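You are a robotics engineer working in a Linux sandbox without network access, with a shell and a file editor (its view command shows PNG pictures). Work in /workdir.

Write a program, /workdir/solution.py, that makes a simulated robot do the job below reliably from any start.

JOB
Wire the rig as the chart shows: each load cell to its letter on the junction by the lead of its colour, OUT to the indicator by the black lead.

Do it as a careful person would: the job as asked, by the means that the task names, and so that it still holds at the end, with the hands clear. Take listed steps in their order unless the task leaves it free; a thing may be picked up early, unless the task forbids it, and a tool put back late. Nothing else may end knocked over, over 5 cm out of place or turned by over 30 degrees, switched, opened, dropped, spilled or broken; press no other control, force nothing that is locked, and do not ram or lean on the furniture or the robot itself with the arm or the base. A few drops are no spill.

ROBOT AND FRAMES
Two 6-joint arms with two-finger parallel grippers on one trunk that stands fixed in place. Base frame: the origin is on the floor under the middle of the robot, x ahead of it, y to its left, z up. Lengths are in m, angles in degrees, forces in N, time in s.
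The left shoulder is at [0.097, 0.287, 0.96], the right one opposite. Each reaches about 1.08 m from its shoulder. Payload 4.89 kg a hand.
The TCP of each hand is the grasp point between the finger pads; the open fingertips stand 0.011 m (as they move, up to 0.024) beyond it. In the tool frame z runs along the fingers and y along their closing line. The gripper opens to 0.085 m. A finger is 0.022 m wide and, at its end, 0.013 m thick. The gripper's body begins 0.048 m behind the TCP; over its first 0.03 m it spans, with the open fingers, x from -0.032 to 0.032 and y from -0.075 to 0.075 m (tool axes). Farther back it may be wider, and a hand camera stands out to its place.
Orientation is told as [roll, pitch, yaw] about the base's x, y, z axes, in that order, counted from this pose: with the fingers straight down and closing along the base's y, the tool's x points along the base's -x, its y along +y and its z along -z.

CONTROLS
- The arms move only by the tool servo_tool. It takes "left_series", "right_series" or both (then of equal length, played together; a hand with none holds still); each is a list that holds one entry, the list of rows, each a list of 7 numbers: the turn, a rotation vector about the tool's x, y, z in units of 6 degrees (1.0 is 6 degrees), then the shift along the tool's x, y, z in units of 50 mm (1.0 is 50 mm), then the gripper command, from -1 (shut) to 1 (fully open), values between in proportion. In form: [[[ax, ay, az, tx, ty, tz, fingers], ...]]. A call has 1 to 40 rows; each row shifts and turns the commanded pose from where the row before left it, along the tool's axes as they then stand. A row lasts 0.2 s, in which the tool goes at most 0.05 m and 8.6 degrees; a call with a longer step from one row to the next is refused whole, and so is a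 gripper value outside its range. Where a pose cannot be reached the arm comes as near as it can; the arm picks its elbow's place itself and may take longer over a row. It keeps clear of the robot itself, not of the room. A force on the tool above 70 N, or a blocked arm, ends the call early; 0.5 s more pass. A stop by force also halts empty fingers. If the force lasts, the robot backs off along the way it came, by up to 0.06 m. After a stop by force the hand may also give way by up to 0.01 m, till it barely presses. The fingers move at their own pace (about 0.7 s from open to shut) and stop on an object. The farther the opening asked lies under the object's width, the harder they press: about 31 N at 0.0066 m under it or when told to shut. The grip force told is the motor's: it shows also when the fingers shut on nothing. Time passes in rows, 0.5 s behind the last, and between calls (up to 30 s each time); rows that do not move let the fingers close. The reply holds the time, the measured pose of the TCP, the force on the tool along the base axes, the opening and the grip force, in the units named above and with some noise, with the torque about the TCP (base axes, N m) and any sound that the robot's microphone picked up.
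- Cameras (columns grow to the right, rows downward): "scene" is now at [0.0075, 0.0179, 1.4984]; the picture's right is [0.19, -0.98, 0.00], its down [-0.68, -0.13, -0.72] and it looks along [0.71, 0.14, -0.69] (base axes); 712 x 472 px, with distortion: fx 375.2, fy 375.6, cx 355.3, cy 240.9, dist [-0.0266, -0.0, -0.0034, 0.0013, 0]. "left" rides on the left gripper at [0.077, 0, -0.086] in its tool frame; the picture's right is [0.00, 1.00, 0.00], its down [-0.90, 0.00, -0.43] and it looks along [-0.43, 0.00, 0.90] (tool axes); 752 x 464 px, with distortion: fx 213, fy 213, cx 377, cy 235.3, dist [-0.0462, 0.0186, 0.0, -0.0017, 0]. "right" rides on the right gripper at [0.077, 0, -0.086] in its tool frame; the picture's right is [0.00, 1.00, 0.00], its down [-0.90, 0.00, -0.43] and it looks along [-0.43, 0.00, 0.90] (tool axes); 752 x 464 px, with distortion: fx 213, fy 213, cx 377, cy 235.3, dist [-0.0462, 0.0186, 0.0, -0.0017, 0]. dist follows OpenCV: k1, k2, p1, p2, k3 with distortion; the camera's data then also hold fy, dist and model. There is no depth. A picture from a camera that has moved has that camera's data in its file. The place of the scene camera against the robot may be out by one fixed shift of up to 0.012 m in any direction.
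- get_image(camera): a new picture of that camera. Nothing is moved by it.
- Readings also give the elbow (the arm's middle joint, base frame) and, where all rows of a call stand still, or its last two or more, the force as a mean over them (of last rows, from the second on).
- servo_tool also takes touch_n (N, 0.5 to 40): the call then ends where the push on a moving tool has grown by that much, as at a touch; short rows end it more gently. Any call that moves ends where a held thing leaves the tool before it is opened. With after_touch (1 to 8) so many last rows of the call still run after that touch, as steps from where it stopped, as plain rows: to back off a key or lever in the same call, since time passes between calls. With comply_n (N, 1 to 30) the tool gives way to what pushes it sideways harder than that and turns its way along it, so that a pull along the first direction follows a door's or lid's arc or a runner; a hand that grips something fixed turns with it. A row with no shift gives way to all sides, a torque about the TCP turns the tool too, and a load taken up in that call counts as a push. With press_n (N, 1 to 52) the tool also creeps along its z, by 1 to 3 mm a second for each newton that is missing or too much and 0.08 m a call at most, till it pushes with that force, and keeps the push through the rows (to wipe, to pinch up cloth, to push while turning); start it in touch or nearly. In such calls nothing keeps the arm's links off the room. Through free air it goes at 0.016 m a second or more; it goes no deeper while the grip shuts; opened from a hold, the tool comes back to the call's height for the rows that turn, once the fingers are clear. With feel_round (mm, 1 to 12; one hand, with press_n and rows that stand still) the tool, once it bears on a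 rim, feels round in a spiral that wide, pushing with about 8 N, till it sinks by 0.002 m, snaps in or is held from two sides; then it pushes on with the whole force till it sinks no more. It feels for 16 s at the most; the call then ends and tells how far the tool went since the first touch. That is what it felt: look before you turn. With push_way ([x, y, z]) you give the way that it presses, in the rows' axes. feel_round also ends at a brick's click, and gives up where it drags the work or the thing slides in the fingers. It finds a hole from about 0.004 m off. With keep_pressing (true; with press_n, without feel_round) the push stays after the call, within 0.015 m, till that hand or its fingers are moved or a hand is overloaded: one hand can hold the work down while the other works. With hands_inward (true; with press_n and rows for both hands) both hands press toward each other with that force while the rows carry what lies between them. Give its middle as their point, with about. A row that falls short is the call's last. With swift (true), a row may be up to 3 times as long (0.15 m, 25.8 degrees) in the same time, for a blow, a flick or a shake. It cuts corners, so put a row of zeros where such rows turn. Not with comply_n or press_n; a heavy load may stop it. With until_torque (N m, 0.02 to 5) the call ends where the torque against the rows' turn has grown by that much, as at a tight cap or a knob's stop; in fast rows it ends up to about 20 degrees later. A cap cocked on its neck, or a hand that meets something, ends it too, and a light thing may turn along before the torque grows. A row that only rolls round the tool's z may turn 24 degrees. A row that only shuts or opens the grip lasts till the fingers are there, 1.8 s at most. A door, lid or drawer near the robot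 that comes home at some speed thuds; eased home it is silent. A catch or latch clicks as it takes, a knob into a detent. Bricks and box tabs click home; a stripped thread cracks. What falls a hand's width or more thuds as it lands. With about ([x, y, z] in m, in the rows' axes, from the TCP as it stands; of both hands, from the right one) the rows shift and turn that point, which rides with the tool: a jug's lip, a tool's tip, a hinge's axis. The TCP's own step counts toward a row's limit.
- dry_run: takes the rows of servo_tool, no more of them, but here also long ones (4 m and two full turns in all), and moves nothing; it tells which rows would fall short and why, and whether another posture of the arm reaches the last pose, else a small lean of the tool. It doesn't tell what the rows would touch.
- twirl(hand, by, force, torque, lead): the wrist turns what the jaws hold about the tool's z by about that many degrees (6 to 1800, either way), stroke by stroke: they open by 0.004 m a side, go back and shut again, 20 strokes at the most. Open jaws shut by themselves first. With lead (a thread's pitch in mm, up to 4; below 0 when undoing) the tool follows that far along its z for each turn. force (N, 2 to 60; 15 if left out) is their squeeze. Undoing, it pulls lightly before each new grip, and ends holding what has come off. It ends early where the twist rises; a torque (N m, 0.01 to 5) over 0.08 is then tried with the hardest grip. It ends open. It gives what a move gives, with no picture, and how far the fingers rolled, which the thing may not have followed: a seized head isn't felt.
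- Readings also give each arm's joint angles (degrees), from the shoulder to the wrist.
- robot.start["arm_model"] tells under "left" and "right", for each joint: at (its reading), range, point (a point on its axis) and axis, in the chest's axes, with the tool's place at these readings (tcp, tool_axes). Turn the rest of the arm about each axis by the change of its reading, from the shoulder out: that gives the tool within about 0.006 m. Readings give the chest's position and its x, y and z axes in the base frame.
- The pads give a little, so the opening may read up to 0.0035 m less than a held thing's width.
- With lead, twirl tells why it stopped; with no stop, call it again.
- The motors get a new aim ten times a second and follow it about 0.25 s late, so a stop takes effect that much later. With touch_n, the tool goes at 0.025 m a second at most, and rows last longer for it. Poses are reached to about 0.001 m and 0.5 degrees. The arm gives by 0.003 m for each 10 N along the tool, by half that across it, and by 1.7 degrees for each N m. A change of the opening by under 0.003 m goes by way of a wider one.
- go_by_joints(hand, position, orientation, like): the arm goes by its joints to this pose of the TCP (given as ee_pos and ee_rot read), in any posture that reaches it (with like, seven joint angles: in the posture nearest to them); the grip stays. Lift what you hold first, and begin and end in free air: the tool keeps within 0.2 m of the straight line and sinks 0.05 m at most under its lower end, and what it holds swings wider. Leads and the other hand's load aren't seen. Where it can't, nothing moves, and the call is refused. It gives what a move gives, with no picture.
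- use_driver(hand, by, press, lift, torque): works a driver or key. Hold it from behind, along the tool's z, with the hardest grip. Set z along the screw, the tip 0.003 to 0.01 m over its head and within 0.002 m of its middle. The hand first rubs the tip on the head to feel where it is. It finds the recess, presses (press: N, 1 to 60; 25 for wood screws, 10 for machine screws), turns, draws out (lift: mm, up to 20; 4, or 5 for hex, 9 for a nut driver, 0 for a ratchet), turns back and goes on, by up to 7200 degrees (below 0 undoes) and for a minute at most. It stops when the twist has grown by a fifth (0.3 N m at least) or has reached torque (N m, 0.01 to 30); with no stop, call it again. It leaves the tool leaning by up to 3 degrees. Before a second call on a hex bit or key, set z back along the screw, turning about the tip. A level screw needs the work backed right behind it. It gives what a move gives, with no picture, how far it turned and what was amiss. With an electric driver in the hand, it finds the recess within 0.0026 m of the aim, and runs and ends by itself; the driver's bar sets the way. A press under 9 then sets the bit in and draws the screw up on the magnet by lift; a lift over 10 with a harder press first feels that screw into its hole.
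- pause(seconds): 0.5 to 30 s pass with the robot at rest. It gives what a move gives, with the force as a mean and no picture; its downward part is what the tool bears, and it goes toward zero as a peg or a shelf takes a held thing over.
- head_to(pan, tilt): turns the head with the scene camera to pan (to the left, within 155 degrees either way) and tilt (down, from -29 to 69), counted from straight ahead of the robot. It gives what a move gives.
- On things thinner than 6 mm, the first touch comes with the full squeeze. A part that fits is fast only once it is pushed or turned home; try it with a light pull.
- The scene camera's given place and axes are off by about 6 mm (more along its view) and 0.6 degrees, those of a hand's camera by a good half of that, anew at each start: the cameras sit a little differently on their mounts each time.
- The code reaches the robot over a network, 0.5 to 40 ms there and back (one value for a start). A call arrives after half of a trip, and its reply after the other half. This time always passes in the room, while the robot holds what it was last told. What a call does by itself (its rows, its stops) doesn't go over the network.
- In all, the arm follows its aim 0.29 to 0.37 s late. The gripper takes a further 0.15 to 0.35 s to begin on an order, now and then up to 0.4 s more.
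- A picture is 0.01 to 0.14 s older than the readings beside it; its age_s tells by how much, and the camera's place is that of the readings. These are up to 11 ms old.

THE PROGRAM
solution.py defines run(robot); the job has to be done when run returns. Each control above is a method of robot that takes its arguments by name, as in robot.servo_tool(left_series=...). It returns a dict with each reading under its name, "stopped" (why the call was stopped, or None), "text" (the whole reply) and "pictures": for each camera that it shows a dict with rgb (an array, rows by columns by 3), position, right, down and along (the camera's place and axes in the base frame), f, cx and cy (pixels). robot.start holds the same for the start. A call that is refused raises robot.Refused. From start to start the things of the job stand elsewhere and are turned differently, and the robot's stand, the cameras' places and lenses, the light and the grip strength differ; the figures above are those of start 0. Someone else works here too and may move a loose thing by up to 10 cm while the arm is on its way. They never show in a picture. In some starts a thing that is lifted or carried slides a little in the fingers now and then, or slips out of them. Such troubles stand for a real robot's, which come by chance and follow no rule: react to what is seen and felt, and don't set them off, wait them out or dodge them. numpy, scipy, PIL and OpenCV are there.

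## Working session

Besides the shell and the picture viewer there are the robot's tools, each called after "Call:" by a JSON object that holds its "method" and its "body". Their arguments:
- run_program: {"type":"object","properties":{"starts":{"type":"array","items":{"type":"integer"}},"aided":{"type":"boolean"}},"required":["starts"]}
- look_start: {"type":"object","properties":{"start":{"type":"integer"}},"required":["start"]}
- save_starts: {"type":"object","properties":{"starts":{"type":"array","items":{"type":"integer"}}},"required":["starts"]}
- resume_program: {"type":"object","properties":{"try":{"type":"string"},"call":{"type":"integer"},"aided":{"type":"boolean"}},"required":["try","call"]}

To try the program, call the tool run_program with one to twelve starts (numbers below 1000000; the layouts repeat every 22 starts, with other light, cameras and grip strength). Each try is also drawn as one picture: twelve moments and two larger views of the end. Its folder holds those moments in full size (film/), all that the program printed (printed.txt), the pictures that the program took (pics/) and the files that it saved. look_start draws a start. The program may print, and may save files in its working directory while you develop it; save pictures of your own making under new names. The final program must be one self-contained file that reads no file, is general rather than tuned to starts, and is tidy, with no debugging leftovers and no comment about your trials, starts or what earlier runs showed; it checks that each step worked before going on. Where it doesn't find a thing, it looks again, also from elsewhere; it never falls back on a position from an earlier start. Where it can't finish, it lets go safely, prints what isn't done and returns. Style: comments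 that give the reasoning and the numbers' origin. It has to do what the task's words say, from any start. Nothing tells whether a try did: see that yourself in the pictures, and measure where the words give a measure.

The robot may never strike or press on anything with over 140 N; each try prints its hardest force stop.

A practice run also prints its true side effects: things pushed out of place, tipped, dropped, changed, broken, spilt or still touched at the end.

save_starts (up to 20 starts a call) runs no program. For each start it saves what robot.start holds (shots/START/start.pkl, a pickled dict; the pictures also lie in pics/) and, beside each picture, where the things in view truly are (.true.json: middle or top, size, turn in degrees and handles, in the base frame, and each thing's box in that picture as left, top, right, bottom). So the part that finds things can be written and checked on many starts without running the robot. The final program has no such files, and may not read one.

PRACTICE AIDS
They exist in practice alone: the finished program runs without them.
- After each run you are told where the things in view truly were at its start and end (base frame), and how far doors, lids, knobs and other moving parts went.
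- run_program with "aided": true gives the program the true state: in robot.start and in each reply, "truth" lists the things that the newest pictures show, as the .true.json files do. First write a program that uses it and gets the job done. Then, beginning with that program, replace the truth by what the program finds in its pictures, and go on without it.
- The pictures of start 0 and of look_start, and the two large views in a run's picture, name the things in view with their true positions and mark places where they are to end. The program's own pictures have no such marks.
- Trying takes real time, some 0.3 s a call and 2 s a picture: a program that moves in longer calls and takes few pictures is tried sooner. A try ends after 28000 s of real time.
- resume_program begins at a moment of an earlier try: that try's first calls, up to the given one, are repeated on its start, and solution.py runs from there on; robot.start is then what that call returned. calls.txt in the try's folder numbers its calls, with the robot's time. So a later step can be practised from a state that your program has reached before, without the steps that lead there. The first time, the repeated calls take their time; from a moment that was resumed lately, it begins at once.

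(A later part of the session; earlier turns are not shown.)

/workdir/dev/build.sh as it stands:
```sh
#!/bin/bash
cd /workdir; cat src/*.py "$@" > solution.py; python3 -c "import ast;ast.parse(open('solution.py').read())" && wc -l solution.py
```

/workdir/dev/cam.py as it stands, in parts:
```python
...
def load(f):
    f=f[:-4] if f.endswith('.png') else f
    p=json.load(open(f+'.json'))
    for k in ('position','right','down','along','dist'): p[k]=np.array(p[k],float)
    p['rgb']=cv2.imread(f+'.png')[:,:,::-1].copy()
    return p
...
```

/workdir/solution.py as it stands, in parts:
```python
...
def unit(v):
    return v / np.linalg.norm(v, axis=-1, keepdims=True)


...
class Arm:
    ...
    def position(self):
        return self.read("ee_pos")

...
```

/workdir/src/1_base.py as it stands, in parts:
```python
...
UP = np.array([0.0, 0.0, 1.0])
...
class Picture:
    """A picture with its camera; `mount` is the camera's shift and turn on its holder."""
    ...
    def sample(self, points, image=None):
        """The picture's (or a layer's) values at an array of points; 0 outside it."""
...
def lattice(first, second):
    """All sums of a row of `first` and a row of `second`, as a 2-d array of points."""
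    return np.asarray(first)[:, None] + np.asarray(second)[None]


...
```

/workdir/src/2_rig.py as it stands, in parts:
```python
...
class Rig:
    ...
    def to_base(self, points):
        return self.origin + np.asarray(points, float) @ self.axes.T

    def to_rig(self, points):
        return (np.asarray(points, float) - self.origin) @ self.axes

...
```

Call:
{"method": "run_program", "body": {"starts": [22,24,25,26,27,28,29,30,31,32], "aided": true}}

```text
start 22: the program ran to its end; ended at 71 s after 53 calls; force stops 0; side effects: none; picture: runs/010_start22/film.png
truly, at the start (base frame, m): red lead middle [0.668, 0.245, 0.743]; red plug middle [0.657, 0.376, 0.748], turned -33.0 degrees; red plug middle [0.7, 0.348, 0.748], turned -33.0 degrees; black lead middle [0.805, 0.208, 0.743]; black plug middle [0.755, 0.321, 0.748], turned 12.0 degrees; black plug middle [0.806, 0.332, 0.748], turned 12.0 degrees; yellow lead middle [0.763, -0.094, 0.745]; yellow plug middle [0.671, 0.011, 0.748], turned -140.0 degrees; yellow plug middle [0.709, 0.029, 0.748], turned 29.0 degrees; green lead middle [0.727, -0.054, 0.743]; green plug middle [0.771, 0.072, 0.748], turned -35.0 degrees; green plug middle [0.821, 0.043, 0.748], turned 154.0 degrees
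truly, at the end (base frame, m): red lead middle [0.668, 0.245, 0.743]; red plug middle [0.657, 0.376, 0.748], turned -33.0 degrees; red plug middle [0.7, 0.348, 0.748], turned -33.0 degrees; black lead middle [0.805, 0.208, 0.743]; black plug middle [0.755, 0.321, 0.748], turned 12.0 degrees; black plug middle [0.806, 0.332, 0.748], turned 12.0 degrees; yellow lead middle [0.763, -0.094, 0.745]; yellow plug middle [0.671, 0.011, 0.748], turned -140.0 degrees; yellow plug middle [0.709, 0.029, 0.748], turned 29.0 degrees; green lead middle [0.727, -0.054, 0.743]; green plug middle [0.771, 0.072, 0.748], turned -35.0 degrees; green plug middle [0.821, 0.043, 0.748], turned 154.0 degrees; wiring chart middle [1.123, 0.09, 0.873], turned -96.0 degrees; knurled weight top middle [0.3, 0.785, 0.768], turned 90.0 degrees
coarse Rig(origin=array([0.896, 0.296, 0.74 ]), yaw=2.0)
row Rig(origin=array([0.89484991, 0.27940515, 0.743     ]), yaw=np.float64(-0.25)) 1.5561351776123047
(np.float64(-15.944588123743634), np.float64(0.21068896405838722))
(np.float64(9.511356413569025), np.float64(0.2846309475080734))
(np.float64(2.7859900431684785), np.float64(0.2068719615406145))
(np.float64(-5.2732802982416285), np.float64(0.2721139570411355))
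(np.float64(-29.04126939312252), np.float64(0.1423929242729366))
(Rig(origin=array([0.89434273, 0.28008676, 0.7397734 ]), yaw=np.float64(0.014558147836858321)), 6, np.float64(0.11147122716907631))
(np.float64(-21.176951115313507), np.float64(0.07458351719189271))
(np.float64(-4.4557858451806), np.float64(0.16216472834911821))
(np.float64(14.028560626611497), np.float64(0.18522396260121743))
(np.float64(25.726243591830897), np.float64(0.20162115490347976))
(np.float64(16.019521287008494), np.float64(0.20372599402510183))
(np.float64(34.03317935743559), np.float64(0.11478344122433126))
(np.float64(18.535375680510377), np.float64(0.15630841661514994))
Rig(origin=array([0.89437252, 0.27998684, 0.7398146 ]), yaw=np.float64(0.045575400089402265)) 4 0.10352961425020625 2.4179000854492188
left [-0.  -3.1 -0.8] [ 0.04  0.24 -0.02]
right [-1.5  0.5  0.7] [-0.07 -0.04 -0.09]

start 24: the program ran to its end; ended at 69 s after 53 calls; force stops 0; side effects: none; picture: runs/010_start24/film.png
truly, at the start (base frame, m): red lead middle [0.702, 0.347, 0.743]; red plug middle [0.663, 0.47, 0.748], turned 6.0 degrees; red plug middle [0.715, 0.475, 0.748], turned 6.0 degrees; black lead middle [0.74, 0.261, 0.744]; black plug middle [0.759, 0.383, 0.748], turned 163.0 degrees; black plug middle [0.808, 0.365, 0.748], turned 159.0 degrees; yellow lead middle [0.675, -0.033, 0.743]; yellow plug middle [0.66, 0.109, 0.748], turned -16.0 degrees; yellow plug middle [0.709, 0.094, 0.748], turned -17.0 degrees; green lead middle [0.869, -0.151, 0.743]; green plug middle [0.811, -0.044, 0.748], turned -144.0 degrees; green plug middle [0.853, -0.014, 0.748], turned 36.0 degrees
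truly, at the end (base frame, m): red lead middle [0.702, 0.347, 0.743]; red plug middle [0.663, 0.47, 0.748], turned 6.0 degrees; red plug middle [0.715, 0.475, 0.748], turned 6.0 degrees; black lead middle [0.74, 0.261, 0.744]; black plug middle [0.759, 0.383, 0.748], turned 163.0 degrees; black plug middle [0.808, 0.365, 0.748], turned 159.0 degrees; yellow lead middle [0.675, -0.033, 0.743]; yellow plug middle [0.66, 0.109, 0.748], turned -16.0 degrees; yellow plug middle [0.709, 0.094, 0.748], turned -17.0 degrees; green lead middle [0.869, -0.151, 0.743]; green plug middle [0.811, -0.044, 0.748], turned -144.0 degrees; green plug middle [0.853, -0.014, 0.748], turned 36.0 degrees; knurled weight top middle [0.3, 0.785, 0.768], turned 90.0 degrees; wiring chart middle [1.103, 0.183, 0.873], turned -99.0 degrees
coarse Rig(origin=array([0.892, 0.296, 0.74 ]), yaw=2.0)
row Rig(origin=array([0.90068677, 0.2842514 , 0.7385    ]), yaw=np.float64(-0.25)) 1.8468554019927979
(np.float64(-15.421627838295652), np.float64(0.2077012618803029))
(np.float64(9.85444824195888), np.float64(0.27921889466636507))
(np.float64(3.157391516033155), np.float64(0.2024207581595907))
(np.float64(-4.784111899413727), np.float64(0.267847994184248))
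(np.float64(-28.50130061418369), np.float64(0.14056184735634902))
(Rig(origin=array([0.89442701, 0.28016227, 0.73985839]), yaw=np.float64(-0.0036067738602422036)), 6, np.float64(0.06430540219255931))
(np.float64(-21.164371064068227), np.float64(0.07437955693154541))
(np.float64(-4.445118839383876), np.float64(0.16184062741783778))
(np.float64(14.030627277421205), np.float64(0.18478389637030868))
(np.float64(25.73292278284987), np.float64(0.2013382798303529))
(np.float64(16.024794433475822), np.float64(0.20345737300486566))
(np.float64(34.03627720969904), np.float64(0.11443346592777892))
(np.float64(18.53991152369412), np.float64(0.15597243906759084))
Rig(origin=array([0.89448944, 0.28013525, 0.73983087]), yaw=np.float64(0.0440260626139643)) 3 0.06580376182088798 2.0916247367858887
left [-2.7  0.  -6.1] [ 0.18 -0.16 -0.06]
right [-2.2 -1.  -1.6] [-0.03  0.02  0.02]

start 25: the program ran to its end; ended at 69 s after 53 calls; force stops 0; side effects: none; picture: runs/010_start25/film.png
truly, at the start (base frame, m): red lead middle [0.684, 0.251, 0.743]; red plug middle [0.656, 0.373, 0.748], turned -6.0 degrees; red plug middle [0.707, 0.367, 0.748], turned -6.0 degrees; black lead middle [0.741, 0.362, 0.743]; black plug middle [0.729, 0.488, 0.748], turned -35.0 degrees; black plug middle [0.771, 0.458, 0.748], turned -34.0 degrees; yellow lead middle [0.737, 0.078, 0.743]; yellow plug middle [0.713, 0.21, 0.748], turned 7.0 degrees; yellow plug middle [0.764, 0.216, 0.748], turned 7.0 degrees; green lead middle [0.852, -0.045, 0.743]; green plug middle [0.788, 0.065, 0.748], turned -150.0 degrees; green plug middle [0.833, 0.091, 0.748], turned 30.0 degrees
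truly, at the end (base frame, m): red lead middle [0.684, 0.251, 0.743]; red plug middle [0.656, 0.373, 0.748], turned -6.0 degrees; red plug middle [0.707, 0.367, 0.748], turned -6.0 degrees; black lead middle [0.741, 0.362, 0.743]; black plug middle [0.729, 0.488, 0.748], turned -35.0 degrees; black plug middle [0.771, 0.458, 0.748], turned -34.0 degrees; yellow lead middle [0.737, 0.078, 0.743]; yellow plug middle [0.713, 0.21, 0.748], turned 7.0 degrees; yellow plug middle [0.764, 0.216, 0.748], turned 7.0 degrees; green lead middle [0.852, -0.045, 0.743]; green plug middle [0.788, 0.065, 0.748], turned -150.0 degrees; green plug middle [0.833, 0.091, 0.748], turned 30.0 degrees; knurled weight top middle [0.3, 0.835, 0.768], turned 90.0 degrees
coarse Rig(origin=array([0.908, 0.336, 0.74 ]), yaw=2.0)
row Rig(origin=array([0.892492  , 0.32941016, 0.7385    ]), yaw=np.float64(-0.25)) 1.7582783699035645
(np.float64(-11.91532116478361), np.float64(0.2337628585909184))
(np.float64(14.09943229790976), np.float64(0.288980747920359))
(np.float64(6.925419774665438), np.float64(0.21535097636344303))
(np.float64(-0.6187562526379653), np.float64(0.28962052716805886))
(np.float64(-25.72795263378976), np.float64(0.1737739043739096))
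(Rig(origin=array([0.89470052, 0.33004891, 0.73973049]), yaw=np.float64(-0.03697495637315569)), 6, np.float64(0.06467662111593597))
(np.float64(-17.81406051919525), np.float64(0.09811467280189157))
(np.float64(-0.4785211890651102), np.float64(0.1727169569061191))
(np.float64(17.927866491028357), np.float64(0.18019084575240785))
(np.float64(29.320637389696), np.float64(0.17086893264633785))
(np.float64(19.87020917132734), np.float64(0.17871507009089238))
(np.float64(36.90377743034656), np.float64(0.08009288213454768))
(np.float64(22.0716202458902), np.float64(0.13089938604607332))
Rig(origin=array([0.89463979, 0.33005512, 0.7397729 ]), yaw=np.float64(-0.09535808233382079)) 3 0.07886447306702848 2.1147313117980957
left [0.8 0.7 2.5] [-0.25 -0.13 -0.1 ]
right [ 1.7 -0.9 -3. ] [ 0.19 -0.29  0.03]

start 26: the program ran to its end; ended at 69 s after 53 calls; force stops 0; side effects: none; picture: runs/010_start26/film.png
truly, at the start (base frame, m): red lead middle [0.718, 0.228, 0.745]; red plug middle [0.659, 0.343, 0.748], turned 15.0 degrees; red plug middle [0.709, 0.356, 0.747], turned 14.0 degrees; black lead middle [0.749, 0.315, 0.743]; black plug middle [0.757, 0.438, 0.748], turned -16.0 degrees; black plug middle [0.807, 0.424, 0.748], turned -15.0 degrees; yellow lead middle [0.729, -0.007, 0.743]; yellow plug middle [0.659, 0.113, 0.748], turned 20.0 degrees; yellow plug middle [0.708, 0.13, 0.748], turned 20.0 degrees; green lead middle [0.829, -0.044, 0.743]; green plug middle [0.796, 0.085, 0.748], turned -179.0 degrees; green plug middle [0.848, 0.088, 0.748], turned 177.0 degrees
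truly, at the end (base frame, m): red lead middle [0.718, 0.228, 0.745]; red plug middle [0.659, 0.343, 0.748], turned 15.0 degrees; red plug middle [0.709, 0.356, 0.747], turned 14.0 degrees; black lead middle [0.749, 0.315, 0.743]; black plug middle [0.757, 0.438, 0.748], turned -16.0 degrees; black plug middle [0.807, 0.424, 0.748], turned -15.0 degrees; yellow lead middle [0.729, -0.007, 0.743]; yellow plug middle [0.659, 0.113, 0.748], turned 20.0 degrees; yellow plug middle [0.708, 0.13, 0.748], turned 20.0 degrees; green lead middle [0.829, -0.044, 0.743]; green plug middle [0.796, 0.085, 0.748], turned -179.0 degrees; green plug middle [0.848, 0.088, 0.748], turned 177.0 degrees; wiring chart middle [1.118, 0.046, 0.873], turned -92.0 degrees; knurled weight top middle [0.3, 0.785, 0.768], turned 90.0 degrees
coarse Rig(origin=array([0.88 , 0.284, 0.74 ]), yaw=0.0)
row Rig(origin=array([0.89275733, 0.27949504, 0.74      ]), yaw=np.float64(-0.75)) 0.9940307140350342
(np.float64(-15.878506284100117), np.float64(0.21446086259809882))
(np.float64(9.679983787654407), np.float64(0.2858238146019193))
(np.float64(2.88357646922369), np.float64(0.208798141161481))
(np.float64(-5.111122879867155), np.float64(0.2749646971080695))
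(np.float64(-29.082462655875336), np.float64(0.1471558133237889))
(Rig(origin=array([0.89436711, 0.28029986, 0.74025001]), yaw=np.float64(-0.009543073061579067)), 6, np.float64(0.06939374621055094))
(np.float64(-21.160444875101046), np.float64(0.07405569114846522))
(np.float64(-4.443159808448663), np.float64(0.16147548395390976))
(np.float64(14.02899431760458), np.float64(0.18440118355780233))
(np.float64(25.724899300789378), np.float64(0.20119941561915267))
(np.float64(16.02228578764579), np.float64(0.2032768316078687))
(np.float64(34.02541400041132), np.float64(0.1143085902458526))
(np.float64(18.535231893541727), np.float64(0.15577241222743532))
Rig(origin=array([0.89439239, 0.28024752, 0.74029127]), yaw=np.float64(0.021359605533283886)) 4 0.07876820129700947 2.300224542617798
left [0.6 0.8 0.9] [-0.04  0.21 -0.23]
right [1.5 1.5 3.9] [ 0.13  0.33 -0.08]

start 27: the program ran to its end; ended at 69 s after 53 calls; force stops 0; side effects: none; picture: runs/010_start27/film.png
truly, at the start (base frame, m): red lead middle [0.67, 0.204, 0.743]; red plug middle [0.661, 0.336, 0.748], turned -31.0 degrees; red plug middle [0.705, 0.308, 0.748], turned -32.0 degrees; black lead middle [0.745, 0.256, 0.743]; black plug middle [0.759, 0.379, 0.748], turned -18.0 degrees; black plug middle [0.808, 0.363, 0.748], turned -18.0 degrees; yellow lead middle [0.711, -0.062, 0.743]; yellow plug middle [0.652, 0.063, 0.748], turned 14.0 degrees; yellow plug middle [0.703, 0.076, 0.748], turned 15.0 degrees; green lead middle [0.807, -0.115, 0.743]; green plug middle [0.764, 0.012, 0.748], turned -173.0 degrees; green plug middle [0.815, 0.019, 0.748], turned 10.0 degrees
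truly, at the end (base frame, m): red lead middle [0.67, 0.204, 0.743]; red plug middle [0.661, 0.336, 0.748], turned -31.0 degrees; red plug middle [0.705, 0.308, 0.748], turned -32.0 degrees; black lead middle [0.745, 0.256, 0.743]; black plug middle [0.759, 0.379, 0.748], turned -18.0 degrees; black plug middle [0.808, 0.363, 0.748], turned -18.0 degrees; yellow lead middle [0.711, -0.062, 0.743]; yellow plug middle [0.652, 0.063, 0.748], turned 14.0 degrees; yellow plug middle [0.703, 0.076, 0.748], turned 15.0 degrees; green lead middle [0.807, -0.115, 0.743]; green plug middle [0.764, 0.012, 0.748], turned -173.0 degrees; green plug middle [0.815, 0.019, 0.748], turned 10.0 degrees; knurled weight top middle [0.3, 0.735, 0.768], turned 90.0 degrees; wiring chart middle [1.167, 0.056, 0.873], turned -90.0 degrees
coarse Rig(origin=array([0.912, 0.224, 0.74 ]), yaw=2.0)
row Rig(origin=array([0.89996607, 0.23254062, 0.737     ]), yaw=np.float64(-0.25)) 2.0453360080718994
(np.float64(-19.44219187745054), np.float64(0.184823625267037))
(np.float64(5.147068777635868), np.float64(0.2749327748993594))
(np.float64(-1.0610802753617739), np.float64(0.1948393328993454))
(np.float64(-9.453776351140766), np.float64(0.24994932761962585))
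(np.float64(-31.80927087629954), np.float64(0.10910432371295808))
(Rig(origin=array([0.89471188, 0.22969011, 0.74023106]), yaw=np.float64(-0.022104322512856694)), 6, np.float64(0.06624360832063303))
(np.float64(-24.380990569810645), np.float64(0.04799825086828857))
(np.float64(-8.374572457348053), np.float64(0.14741228517866423))
(np.float64(9.97814544248174), np.float64(0.18554800635110813))
(np.float64(21.795524223546536), np.float64(0.2297327759914236))
(np.float64(11.909387149395242), np.float64(0.22561960679308057))
(np.float64(30.86191004654524), np.float64(0.1472341373120687))
(np.float64(14.74902798276709), np.float64(0.17870223623779957))
Rig(origin=array([0.89473641, 0.22982823, 0.74020296]), yaw=np.float64(-0.016838661038347337)) 4 0.08125169754059414 2.366886615753174
left [-2.1  0.9 -7.1] [-0.07 -0.    0.09]
right [-0.7  0.8  4.2] [-0.22  0.01  0.41]

start 28: the program ran to its end; ended at 71 s after 53 calls; force stops 0; side effects: none; picture: runs/010_start28/film.png
truly, at the start (base frame, m): red lead middle [0.694, 0.248, 0.743]; red plug middle [0.674, 0.376, 0.748], turned -3.0 degrees; red plug middle [0.726, 0.373, 0.748], turned -3.0 degrees; black lead middle [0.761, 0.135, 0.743]; black plug middle [0.812, 0.248, 0.748], turned -37.0 degrees; black plug middle [0.854, 0.217, 0.748], turned -36.0 degrees; yellow lead middle [0.756, -0.149, 0.744]; yellow plug middle [0.659, -0.049, 0.748], turned 33.0 degrees; yellow plug middle [0.702, -0.021, 0.747], turned 33.0 degrees; green lead middle [0.842, -0.146, 0.764]; green plug middle [0.792, -0.054, 0.747], turned -163.0 degrees; green plug middle [0.838, -0.04, 0.748], turned 16.0 degrees
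truly, at the end (base frame, m): red lead middle [0.694, 0.248, 0.743]; red plug middle [0.674, 0.376, 0.748], turned -3.0 degrees; red plug middle [0.726, 0.373, 0.748], turned -3.0 degrees; black lead middle [0.761, 0.135, 0.743]; black plug middle [0.812, 0.248, 0.748], turned -37.0 degrees; black plug middle [0.854, 0.217, 0.748], turned -36.0 degrees; yellow lead middle [0.756, -0.149, 0.744]; yellow plug middle [0.659, -0.049, 0.748], turned 33.0 degrees; yellow plug middle [0.702, -0.021, 0.747], turned 33.0 degrees; green lead middle [0.842, -0.146, 0.764]; green plug middle [0.792, -0.054, 0.747], turned -163.0 degrees; green plug middle [0.838, -0.04, 0.748], turned 16.0 degrees; knurled weight top middle [0.3, 0.735, 0.768], turned 90.0 degrees
coarse Rig(origin=array([0.904, 0.22 , 0.74 ]), yaw=2.0)
row Rig(origin=array([0.89180902, 0.23303788, 0.7385    ]), yaw=np.float64(-0.25)) 1.3324477672576904
(np.float64(-19.602870115064807), np.float64(0.19198913079035362))
(np.float64(5.285666607131175), np.float64(0.28292437796715175))
(np.float64(-1.0124684051877206), np.float64(0.20238123556513088))
(np.float64(-9.502305827825879), np.float64(0.257788003865296))
(np.float64(-32.07160224075791), np.float64(0.11563661181717966))
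(Rig(origin=array([0.89454899, 0.23019779, 0.74014636]), yaw=np.float64(0.01612764834140725)), 6, np.float64(0.08261340463192825))
(np.float64(-24.33310510777778), np.float64(0.048082316629550204))
(np.float64(-8.322269013477166), np.float64(0.14746235036301913))
(np.float64(10.033778763208657), np.float64(0.18555140841353213))
(np.float64(21.831571551170452), np.float64(0.2292489599550992))
(np.float64(11.952662923063826), np.float64(0.22510428336632327))
(np.float64(30.892333838472304), np.float64(0.14675521131177616))
(np.float64(14.790002131157829), np.float64(0.17817719619619887))
Rig(origin=array([0.89459742, 0.23017057, 0.74010716]), yaw=np.float64(0.06351611119818237)) 4 0.08343119444779745 2.6450183391571045
left [-1.8  1.9  1.1] [-0.13 -0.16 -0.15]
right [-0.2 -0.1  2.5] [-0.17 -0.26 -0.37]

start 29: the program ran to its end; ended at 70 s after 53 calls; force stops 0; side effects: none; picture: runs/010_start29/film.png
truly, at the start (base frame, m): red lead middle [0.723, 0.126, 0.744]; red plug middle [0.683, 0.25, 0.748], turned 7.0 degrees; red plug middle [0.734, 0.252, 0.748], turned 9.0 degrees; black lead middle [0.769, 0.213, 0.743]; black plug middle [0.751, 0.334, 0.748], turned -2.0 degrees; black plug middle [0.803, 0.333, 0.748], turned -4.0 degrees; yellow lead middle [0.679, -0.169, 0.743]; yellow plug middle [0.659, -0.032, 0.748], turned -2.0 degrees; yellow plug middle [0.711, -0.034, 0.748], turned -2.0 degrees; green lead middle [0.8, -0.161, 0.743]; green plug middle [0.813, -0.028, 0.748], turned 163.0 degrees; green plug middle [0.862, -0.043, 0.748], turned -16.0 degrees
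truly, at the end (base frame, m): red lead middle [0.723, 0.126, 0.744]; red plug middle [0.683, 0.25, 0.748], turned 7.0 degrees; red plug middle [0.734, 0.252, 0.748], turned 9.0 degrees; black lead middle [0.769, 0.213, 0.743]; black plug middle [0.751, 0.334, 0.748], turned -2.0 degrees; black plug middle [0.803, 0.333, 0.748], turned -4.0 degrees; yellow lead middle [0.679, -0.169, 0.743]; yellow plug middle [0.659, -0.032, 0.748], turned -2.0 degrees; yellow plug middle [0.711, -0.034, 0.748], turned -2.0 degrees; green lead middle [0.8, -0.161, 0.743]; green plug middle [0.813, -0.028, 0.748], turned 163.0 degrees; green plug middle [0.862, -0.043, 0.748], turned -16.0 degrees; wiring chart middle [1.139, -0.004, 0.873], turned -93.0 degrees; knurled weight top middle [0.3, 0.735, 0.768], turned 90.0 degrees; power bank middle [0.5, 0.925, 0.748], turned 12.0 degrees
coarse Rig(origin=array([0.896, 0.22 , 0.74 ]), yaw=2.0)
row Rig(origin=array([0.88975301, 0.23474636, 0.7415    ]), yaw=np.float64(-0.25)) 1.7199866771697998
(np.float64(-19.544958836775372), np.float64(0.19430440358476309))
(np.float64(5.436420879132556), np.float64(0.28495680732478057))
(np.float64(-0.8946496068207539), np.float64(0.20420935831874487))
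(np.float64(-9.405973942002177), np.float64(0.26031162601210867))
(np.float64(-32.05883523590563), np.float64(0.11815058820473678))
(Rig(origin=array([0.89430381, 0.23025283, 0.73992221]), yaw=np.float64(-0.05975029631337544)), 6, np.float64(0.035187334019440186))
(np.float64(-24.354345667683013), np.float64(0.048772175341578516))
(np.float64(-8.328476666363775), np.float64(0.1479524773092269))
(np.float64(10.033388400916184), np.float64(0.18576788444304648))
(np.float64(21.869153314512616), np.float64(0.22977902525670657))
(np.float64(11.974966377004913), np.float64(0.2258522500629213))
(np.float64(30.92363990226862), np.float64(0.1471116704269272))
(np.float64(14.809590002433946), np.float64(0.17888897957508132))
Rig(origin=array([0.89436601, 0.23033271, 0.73991776]), yaw=np.float64(-0.03564781540901066)) 3 0.047842060570715716 2.4772164821624756
left [-3.3  0.9  3.8] [ 0.15 -0.21 -0.2 ]
right [ 0.4  2.5 -3.4] [-0.11 -0.28 -0.47]

start 30: the program ran to its end; ended at 71 s after 53 calls; force stops 0; side effects: none; picture: runs/010_start30/film.png
truly, at the start (base frame, m): red lead middle [0.831, 0.392, 0.748]; red plug middle [0.74, 0.481, 0.748], turned -145.0 degrees; red plug middle [0.782, 0.511, 0.748], turned 35.0 degrees; black lead middle [0.753, 0.247, 0.743]; black plug middle [0.797, 0.363, 0.748], turned -33.0 degrees; black plug middle [0.84, 0.334, 0.748], turned -33.0 degrees; yellow lead middle [0.69, -0.114, 0.743]; yellow plug middle [0.653, 0.02, 0.748], turned 5.0 degrees; yellow plug middle [0.705, 0.024, 0.748], turned 5.0 degrees; green lead middle [0.855, -0.098, 0.743]; green plug middle [0.796, 0.014, 0.748], turned -152.0 degrees; green plug middle [0.842, 0.038, 0.748], turned 28.0 degrees
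truly, at the end (base frame, m): red lead middle [0.831, 0.392, 0.748]; red plug middle [0.74, 0.481, 0.748], turned -145.0 degrees; red plug middle [0.782, 0.511, 0.748], turned 35.0 degrees; black lead middle [0.753, 0.247, 0.743]; black plug middle [0.797, 0.363, 0.748], turned -33.0 degrees; black plug middle [0.84, 0.334, 0.748], turned -33.0 degrees; yellow lead middle [0.69, -0.114, 0.743]; yellow plug middle [0.653, 0.02, 0.748], turned 5.0 degrees; yellow plug middle [0.705, 0.024, 0.748], turned 5.0 degrees; green lead middle [0.855, -0.098, 0.743]; green plug middle [0.796, 0.014, 0.748], turned -152.0 degrees; green plug middle [0.842, 0.038, 0.748], turned 28.0 degrees; wiring chart middle [1.1, 0.08, 0.873], turned -92.0 degrees; knurled weight top middle [0.3, 0.785, 0.768], turned 90.0 degrees
coarse Rig(origin=array([0.896, 0.276, 0.74 ]), yaw=2.0)
row Rig(origin=array([0.90006102, 0.28210084, 0.7355    ]), yaw=np.float64(-0.25)) 1.568995714187622
(np.float64(-15.601387259575132), np.float64(0.20779488703528148))
(np.float64(9.674247656005864), np.float64(0.2801959171242351))
(np.float64(2.988824798295236), np.float64(0.20348358093191943))
(np.float64(-4.980612920997899), np.float64(0.26796143063730016))
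(np.float64(-28.66067197416407), np.float64(0.1400357791728558))
(Rig(origin=array([0.89487094, 0.28013759, 0.73980966]), yaw=np.float64(-0.0061313082846337005)), 6, np.float64(0.03783495603421727))
(np.float64(-21.15089582832138), np.float64(0.07414741546249048))
(np.float64(-4.439755729724557), np.float64(0.1615656690893149))
(np.float64(14.024445443292713), np.float64(0.1844945163159889))
(np.float64(25.70768280776131), np.float64(0.20100358708260768))
(np.float64(16.00969801206045), np.float64(0.20310308789876397))
(np.float64(34.007742297106475), np.float64(0.11416348516910668))
(np.float64(18.522625578135273), np.float64(0.15568092246314646))
Rig(origin=array([0.89487692, 0.28020313, 0.73991417]), yaw=np.float64(-0.04198296915719984)) 4 0.05558923452750264 2.713653564453125
left [-1.4  1.9 -5.1] [-0.12 -0.03 -0.09]
right [-1.3  1.9  0.4] [-0.   -0.17  0.19]

start 31: the program ran to its end; ended at 71 s after 53 calls; force stops 0; side effects: none; picture: runs/010_start31/film.png
truly, at the start (base frame, m): red lead middle [0.743, 0.399, 0.743]; red plug middle [0.702, 0.512, 0.748], turned 23.0 degrees; red plug middle [0.75, 0.532, 0.748], turned 23.0 degrees; black lead middle [0.795, 0.212, 0.743]; black plug middle [0.776, 0.334, 0.748], turned -3.0 degrees; black plug middle [0.828, 0.331, 0.748], turned -1.0 degrees; yellow lead middle [0.719, -0.043, 0.743]; yellow plug middle [0.681, 0.09, 0.748], turned 5.0 degrees; yellow plug middle [0.733, 0.095, 0.748], turned 6.0 degrees; green lead middle [0.864, -0.002, 0.743]; green plug middle [0.833, 0.123, 0.748], turned -174.0 degrees; green plug middle [0.877, 0.135, 0.748], turned 11.0 degrees; yellow duster middle [0.765, -0.447, 0.765]
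truly, at the end (base frame, m): red lead middle [0.743, 0.399, 0.743]; red plug middle [0.702, 0.512, 0.748], turned 23.0 degrees; red plug middle [0.75, 0.532, 0.748], turned 23.0 degrees; black lead middle [0.795, 0.212, 0.743]; black plug middle [0.776, 0.334, 0.748], turned -3.0 degrees; black plug middle [0.828, 0.331, 0.748], turned -1.0 degrees; yellow lead middle [0.719, -0.043, 0.743]; yellow plug middle [0.681, 0.09, 0.748], turned 5.0 degrees; yellow plug middle [0.733, 0.095, 0.748], turned 6.0 degrees; green lead middle [0.864, -0.002, 0.743]; green plug middle [0.833, 0.123, 0.748], turned -174.0 degrees; green plug middle [0.877, 0.135, 0.748], turned 11.0 degrees; wiring chart middle [1.133, 0.107, 0.873], turned -87.0 degrees; knurled weight top middle [0.3, 0.835, 0.768], turned 90.0 degrees
coarse Rig(origin=array([0.92 , 0.332, 0.74 ]), yaw=2.0)
row Rig(origin=array([0.89234226, 0.32948862, 0.74      ]), yaw=np.float64(-0.25)) 1.877629041671753
(np.float64(-11.904516861027947), np.float64(0.23362784162760353))
(np.float64(14.113269985832392), np.float64(0.2887567696194231))
(np.float64(6.937568730776263), np.float64(0.2150212896653666))
(np.float64(-0.605378695138668), np.float64(0.289566086125677))
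(np.float64(-25.720067790044226), np.float64(0.17376660320756088))
(Rig(origin=array([0.89432077, 0.3300713 , 0.74002711]), yaw=np.float64(-0.018810585763887232)), 6, np.float64(0.08581370079167529))
(np.float64(-17.815150168543553), np.float64(0.09815436223357632))
(np.float64(-0.47499062273396153), np.float64(0.17281306629073978))
(np.float64(17.939757043845468), np.float64(0.18033543013905295))
(np.float64(29.33638530815287), np.float64(0.17095363637126604))
(np.float64(19.880758157438258), np.float64(0.1787584581032735))
(np.float64(36.92287915761325), np.float64(0.0801358440455161))
(np.float64(22.08432995748366), np.float64(0.1308606858390553))
Rig(origin=array([0.89439129, 0.33027746, 0.7399898 ]), yaw=np.float64(0.05667026775035322)) 4 0.0856199207953523 2.3072166442871094
left [1.4 1.6 2.4] [ 0.1   0.09 -0.04]
right [-2.  -2.3  0.7] [-0.32  0.17 -0.24]

start 32: the program ran to its end; ended at 68 s after 53 calls; force stops 0; side effects: none; picture: runs/010_start32/film.png
truly, at the start (base frame, m): red lead middle [0.716, 0.262, 0.743]; red plug middle [0.665, 0.38, 0.748], turned 12.0 degrees; red plug middle [0.715, 0.391, 0.748], turned 12.0 degrees; black lead middle [0.841, 0.269, 0.743]; black plug middle [0.827, 0.392, 0.748], turned -5.0 degrees; black plug middle [0.878, 0.387, 0.748], turned -5.0 degrees; yellow lead middle [0.746, -0.07, 0.745]; yellow plug middle [0.677, 0.051, 0.748], turned 19.0 degrees; yellow plug middle [0.724, 0.066, 0.748], turned 17.0 degrees; green lead middle [0.778, -0.087, 0.744]; green plug middle [0.828, 0.037, 0.748], turned -32.0 degrees; green plug middle [0.872, 0.008, 0.748], turned -34.0 degrees
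truly, at the end (base frame, m): red lead middle [0.716, 0.262, 0.743]; red plug middle [0.665, 0.38, 0.748], turned 12.0 degrees; red plug middle [0.715, 0.391, 0.748], turned 12.0 degrees; black lead middle [0.841, 0.269, 0.743]; black plug middle [0.827, 0.392, 0.748], turned -5.0 degrees; black plug middle [0.878, 0.387, 0.748], turned -5.0 degrees; yellow lead middle [0.746, -0.07, 0.745]; yellow plug middle [0.677, 0.051, 0.748], turned 19.0 degrees; yellow plug middle [0.724, 0.066, 0.748], turned 17.0 degrees; green lead middle [0.778, -0.087, 0.744]; green plug middle [0.828, 0.037, 0.748], turned -32.0 degrees; green plug middle [0.872, 0.008, 0.748], turned -34.0 degrees; knurled weight top middle [0.3, 0.785, 0.768], turned 90.0 degrees
coarse Rig(origin=array([0.9  , 0.268, 0.74 ]), yaw=0.0)
row Rig(origin=array([0.89875733, 0.27699504, 0.74      ]), yaw=np.float64(-0.75)) 0.9925603866577148
(np.float64(-15.928336393493517), np.float64(0.20816630376655676))
(np.float64(9.380283174640216), np.float64(0.27973590006927074))
(np.float64(2.671056651968754), np.float64(0.2027343998590374))
(np.float64(-5.273023853523049), np.float64(0.26852289571865573))
(np.float64(-29.019091848178206), np.float64(0.14107492170098457))
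(Rig(origin=array([0.89426954, 0.27968935, 0.73981188]), yaw=np.float64(-0.06399728447618881)), 6, np.float64(0.08526493950128611))
(np.float64(-21.19175588055751), np.float64(0.07449603023294105))
(np.float64(-4.468213141718116), np.float64(0.16184711409933505))
(np.float64(14.00585503296017), np.float64(0.18466558359815444))
(np.float64(25.72243089624683), np.float64(0.20171167618431896))
(np.float64(16.00965573061372), np.float64(0.2039391367018749))
(np.float64(34.02244149513613), np.float64(0.11474089280011812))
(np.float64(18.52236364912596), np.float64(0.1564621600042324))
Rig(origin=array([0.89436211, 0.27982195, 0.73974508]), yaw=np.float64(-0.01666979357455949)) 4 0.09222240059682463 2.372791051864624
left [ 1.7 -0.1 -0.6] [ 0.36  0.19 -0.16]
right [-0.4 -2.   2.3] [-0.13 -0.05 -0.13]
```

```bash
cd /workdir
ls runs/010_start22; cat > tmp/t5.py <<'E'
import sys,glob,pickle; sys.path.insert(0,'.')
from solution import *
from PIL import Image
rows=[]
for f in ['010_start28','010_start31','009_start11','010_start32']:
    d=pickle.load(open(f'runs/{f}/survey.pkl','rb')); rig=Rig(*d['rig'])
    r=[]
    for s in d['shots']:
        if s['tag']!='over' or s['side']!='left': continue
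        p=Picture(s['data'],d['mounts'][s['side']]); y=rig.to_rig(p.position)[1]
        r.append(p.sample(rig.to_base(lattice(np.outer(np.arange(0.04,-0.31,-0.001),[1,0,0]),np.outer(np.arange(y+0.25,y-0.2495,-0.001),[0,1,0])+0.008*UP))))
    rows.append(np.hstack(r[::-1]))
Image.fromarray(np.vstack(rows)).save('tmp/a.png')
E
python3 tmp/t5.py
```

```text
calls.txt
film
film.png
pics
printed.txt
solution.py
survey.pkl
```

View /workdir/tmp/a.png

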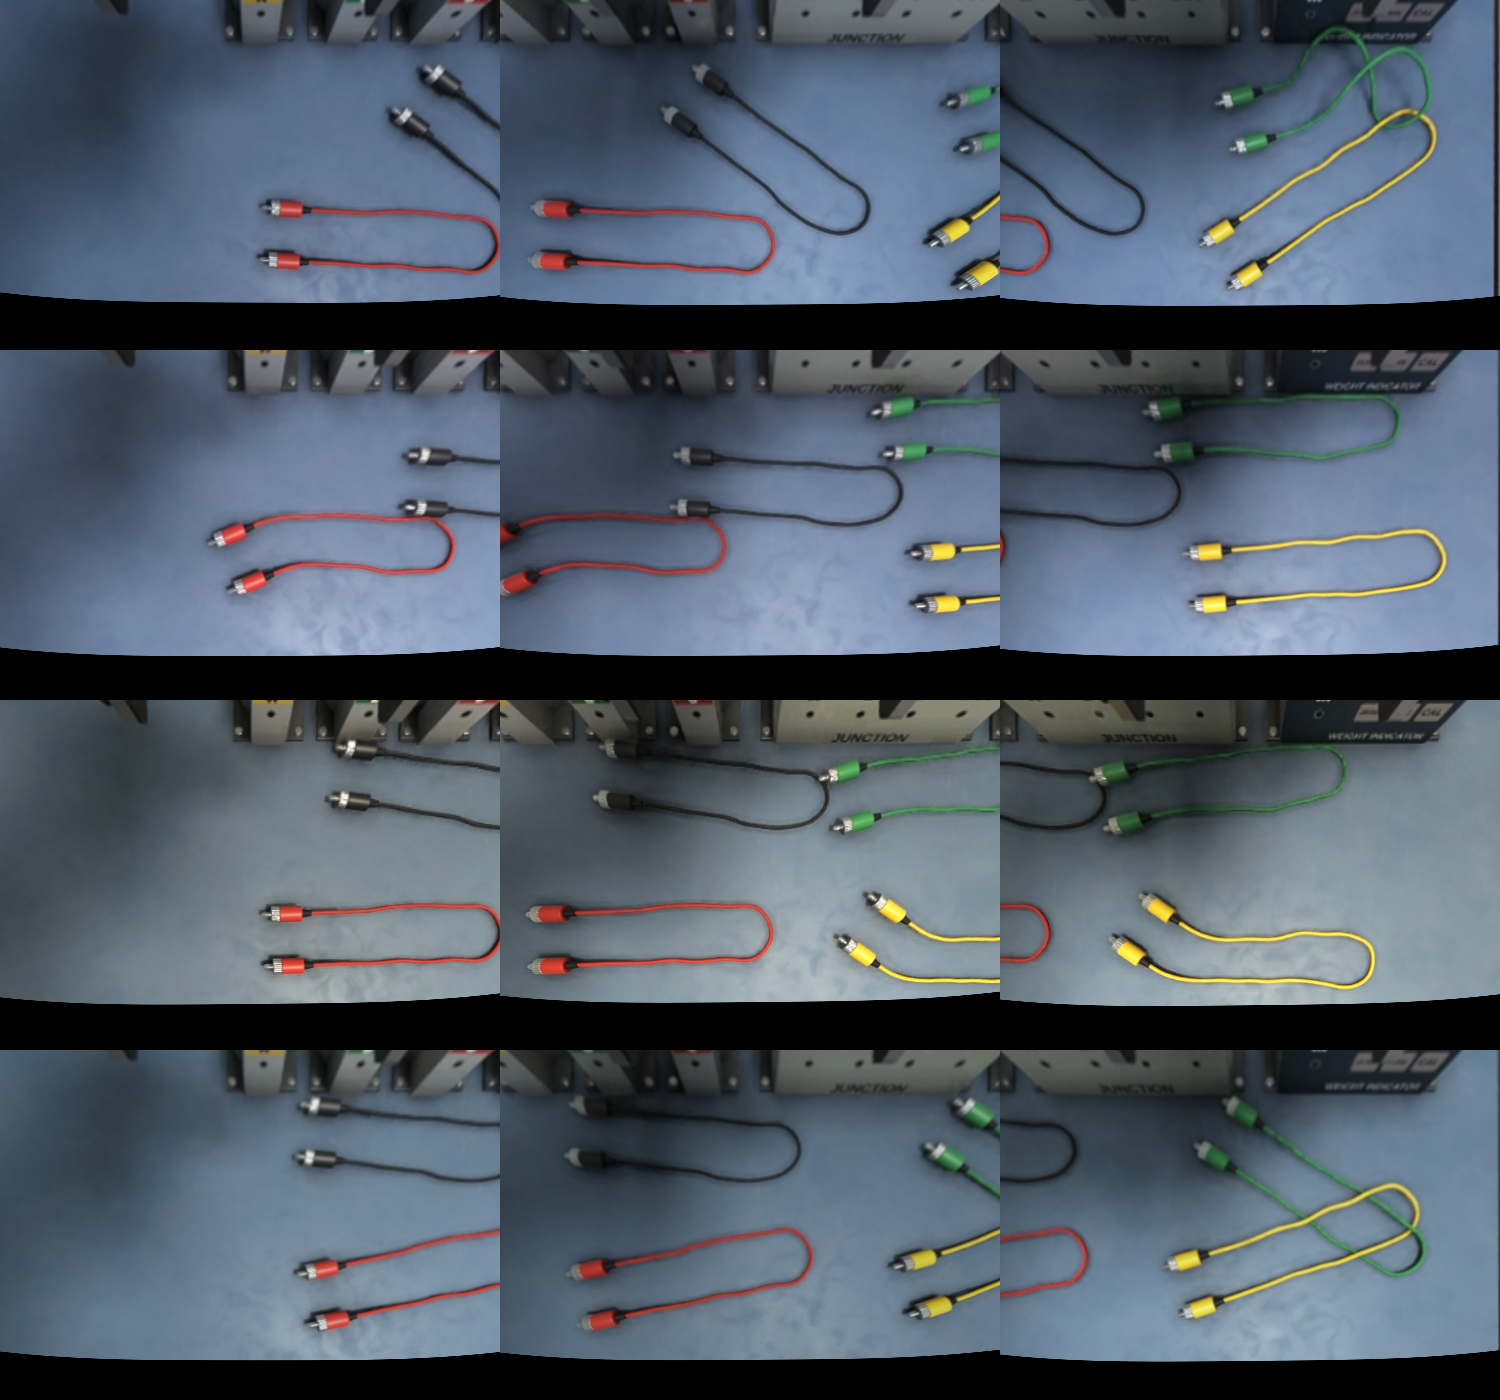

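```bash
cd /workdir; cat > tmp/t6.py <<'E'
import sys,glob,pickle; sys.path.insert(0,'.')
from solution import *
from PIL import Image
ims=[]
for f in sorted(glob.glob('runs/0[01][09]*/survey.pkl')):
    d=pickle.load(open(f,'rb')); rig=Rig(*d['rig'])
    for s in d['shots']:
        if s['tag']!='close': continue
        p=Picture(s['data'],d['mounts'][s['side']])
        pl=min([t for t in d['truth'] if 'plug' in t['name']],key=lambda t:np.linalg.norm(np.array(t['centre'])[:2]-s['pos'][:2]+0.02*unit(-s['axes'][:2,0])))
        c=np.array(pl['centre']); a=unit(-s['axes'][:,0]*[1,1,0]); l=np.cross(UP,a)
        res=0.00025
        im=p.sample(c+lattice(np.outer(np.arange(0.045,-0.05,-res),a),np.outer(np.arange(0.0235,-0.0235,-res),l))).copy()
        if len(ims)%3==0:
          for s0,r in ((-0.025,0.0025),(-0.015,0.008),(0.007,0.008),(0.015,0.008),(0.022,0.003)):
            t=np.linspace(0,2*np.pi,24)[:,None]; P=c+s0*a+r*(np.cos(t)*l+np.sin(t)*UP)
            Q=p.position+(P-p.position)*((c[2]-p.position[2])/(P[:,2:]-p.position[2]))-c
            for q in Q: cv2.circle(im,(int(round((0.0235-q@l)/res)),int(round((0.045-q@a)/res))),1,(0,255,255),-1)
        ims.append(im)
ims=ims[:24]; ims+=[ims[0]*0]*(24-len(ims))
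Image.fromarray(np.vstack([np.hstack(ims[i:i+8]) for i in (0,8,16)])).save('tmp/a.png')
E
python3 tmp/t6.py
```

```text
(no output)
```

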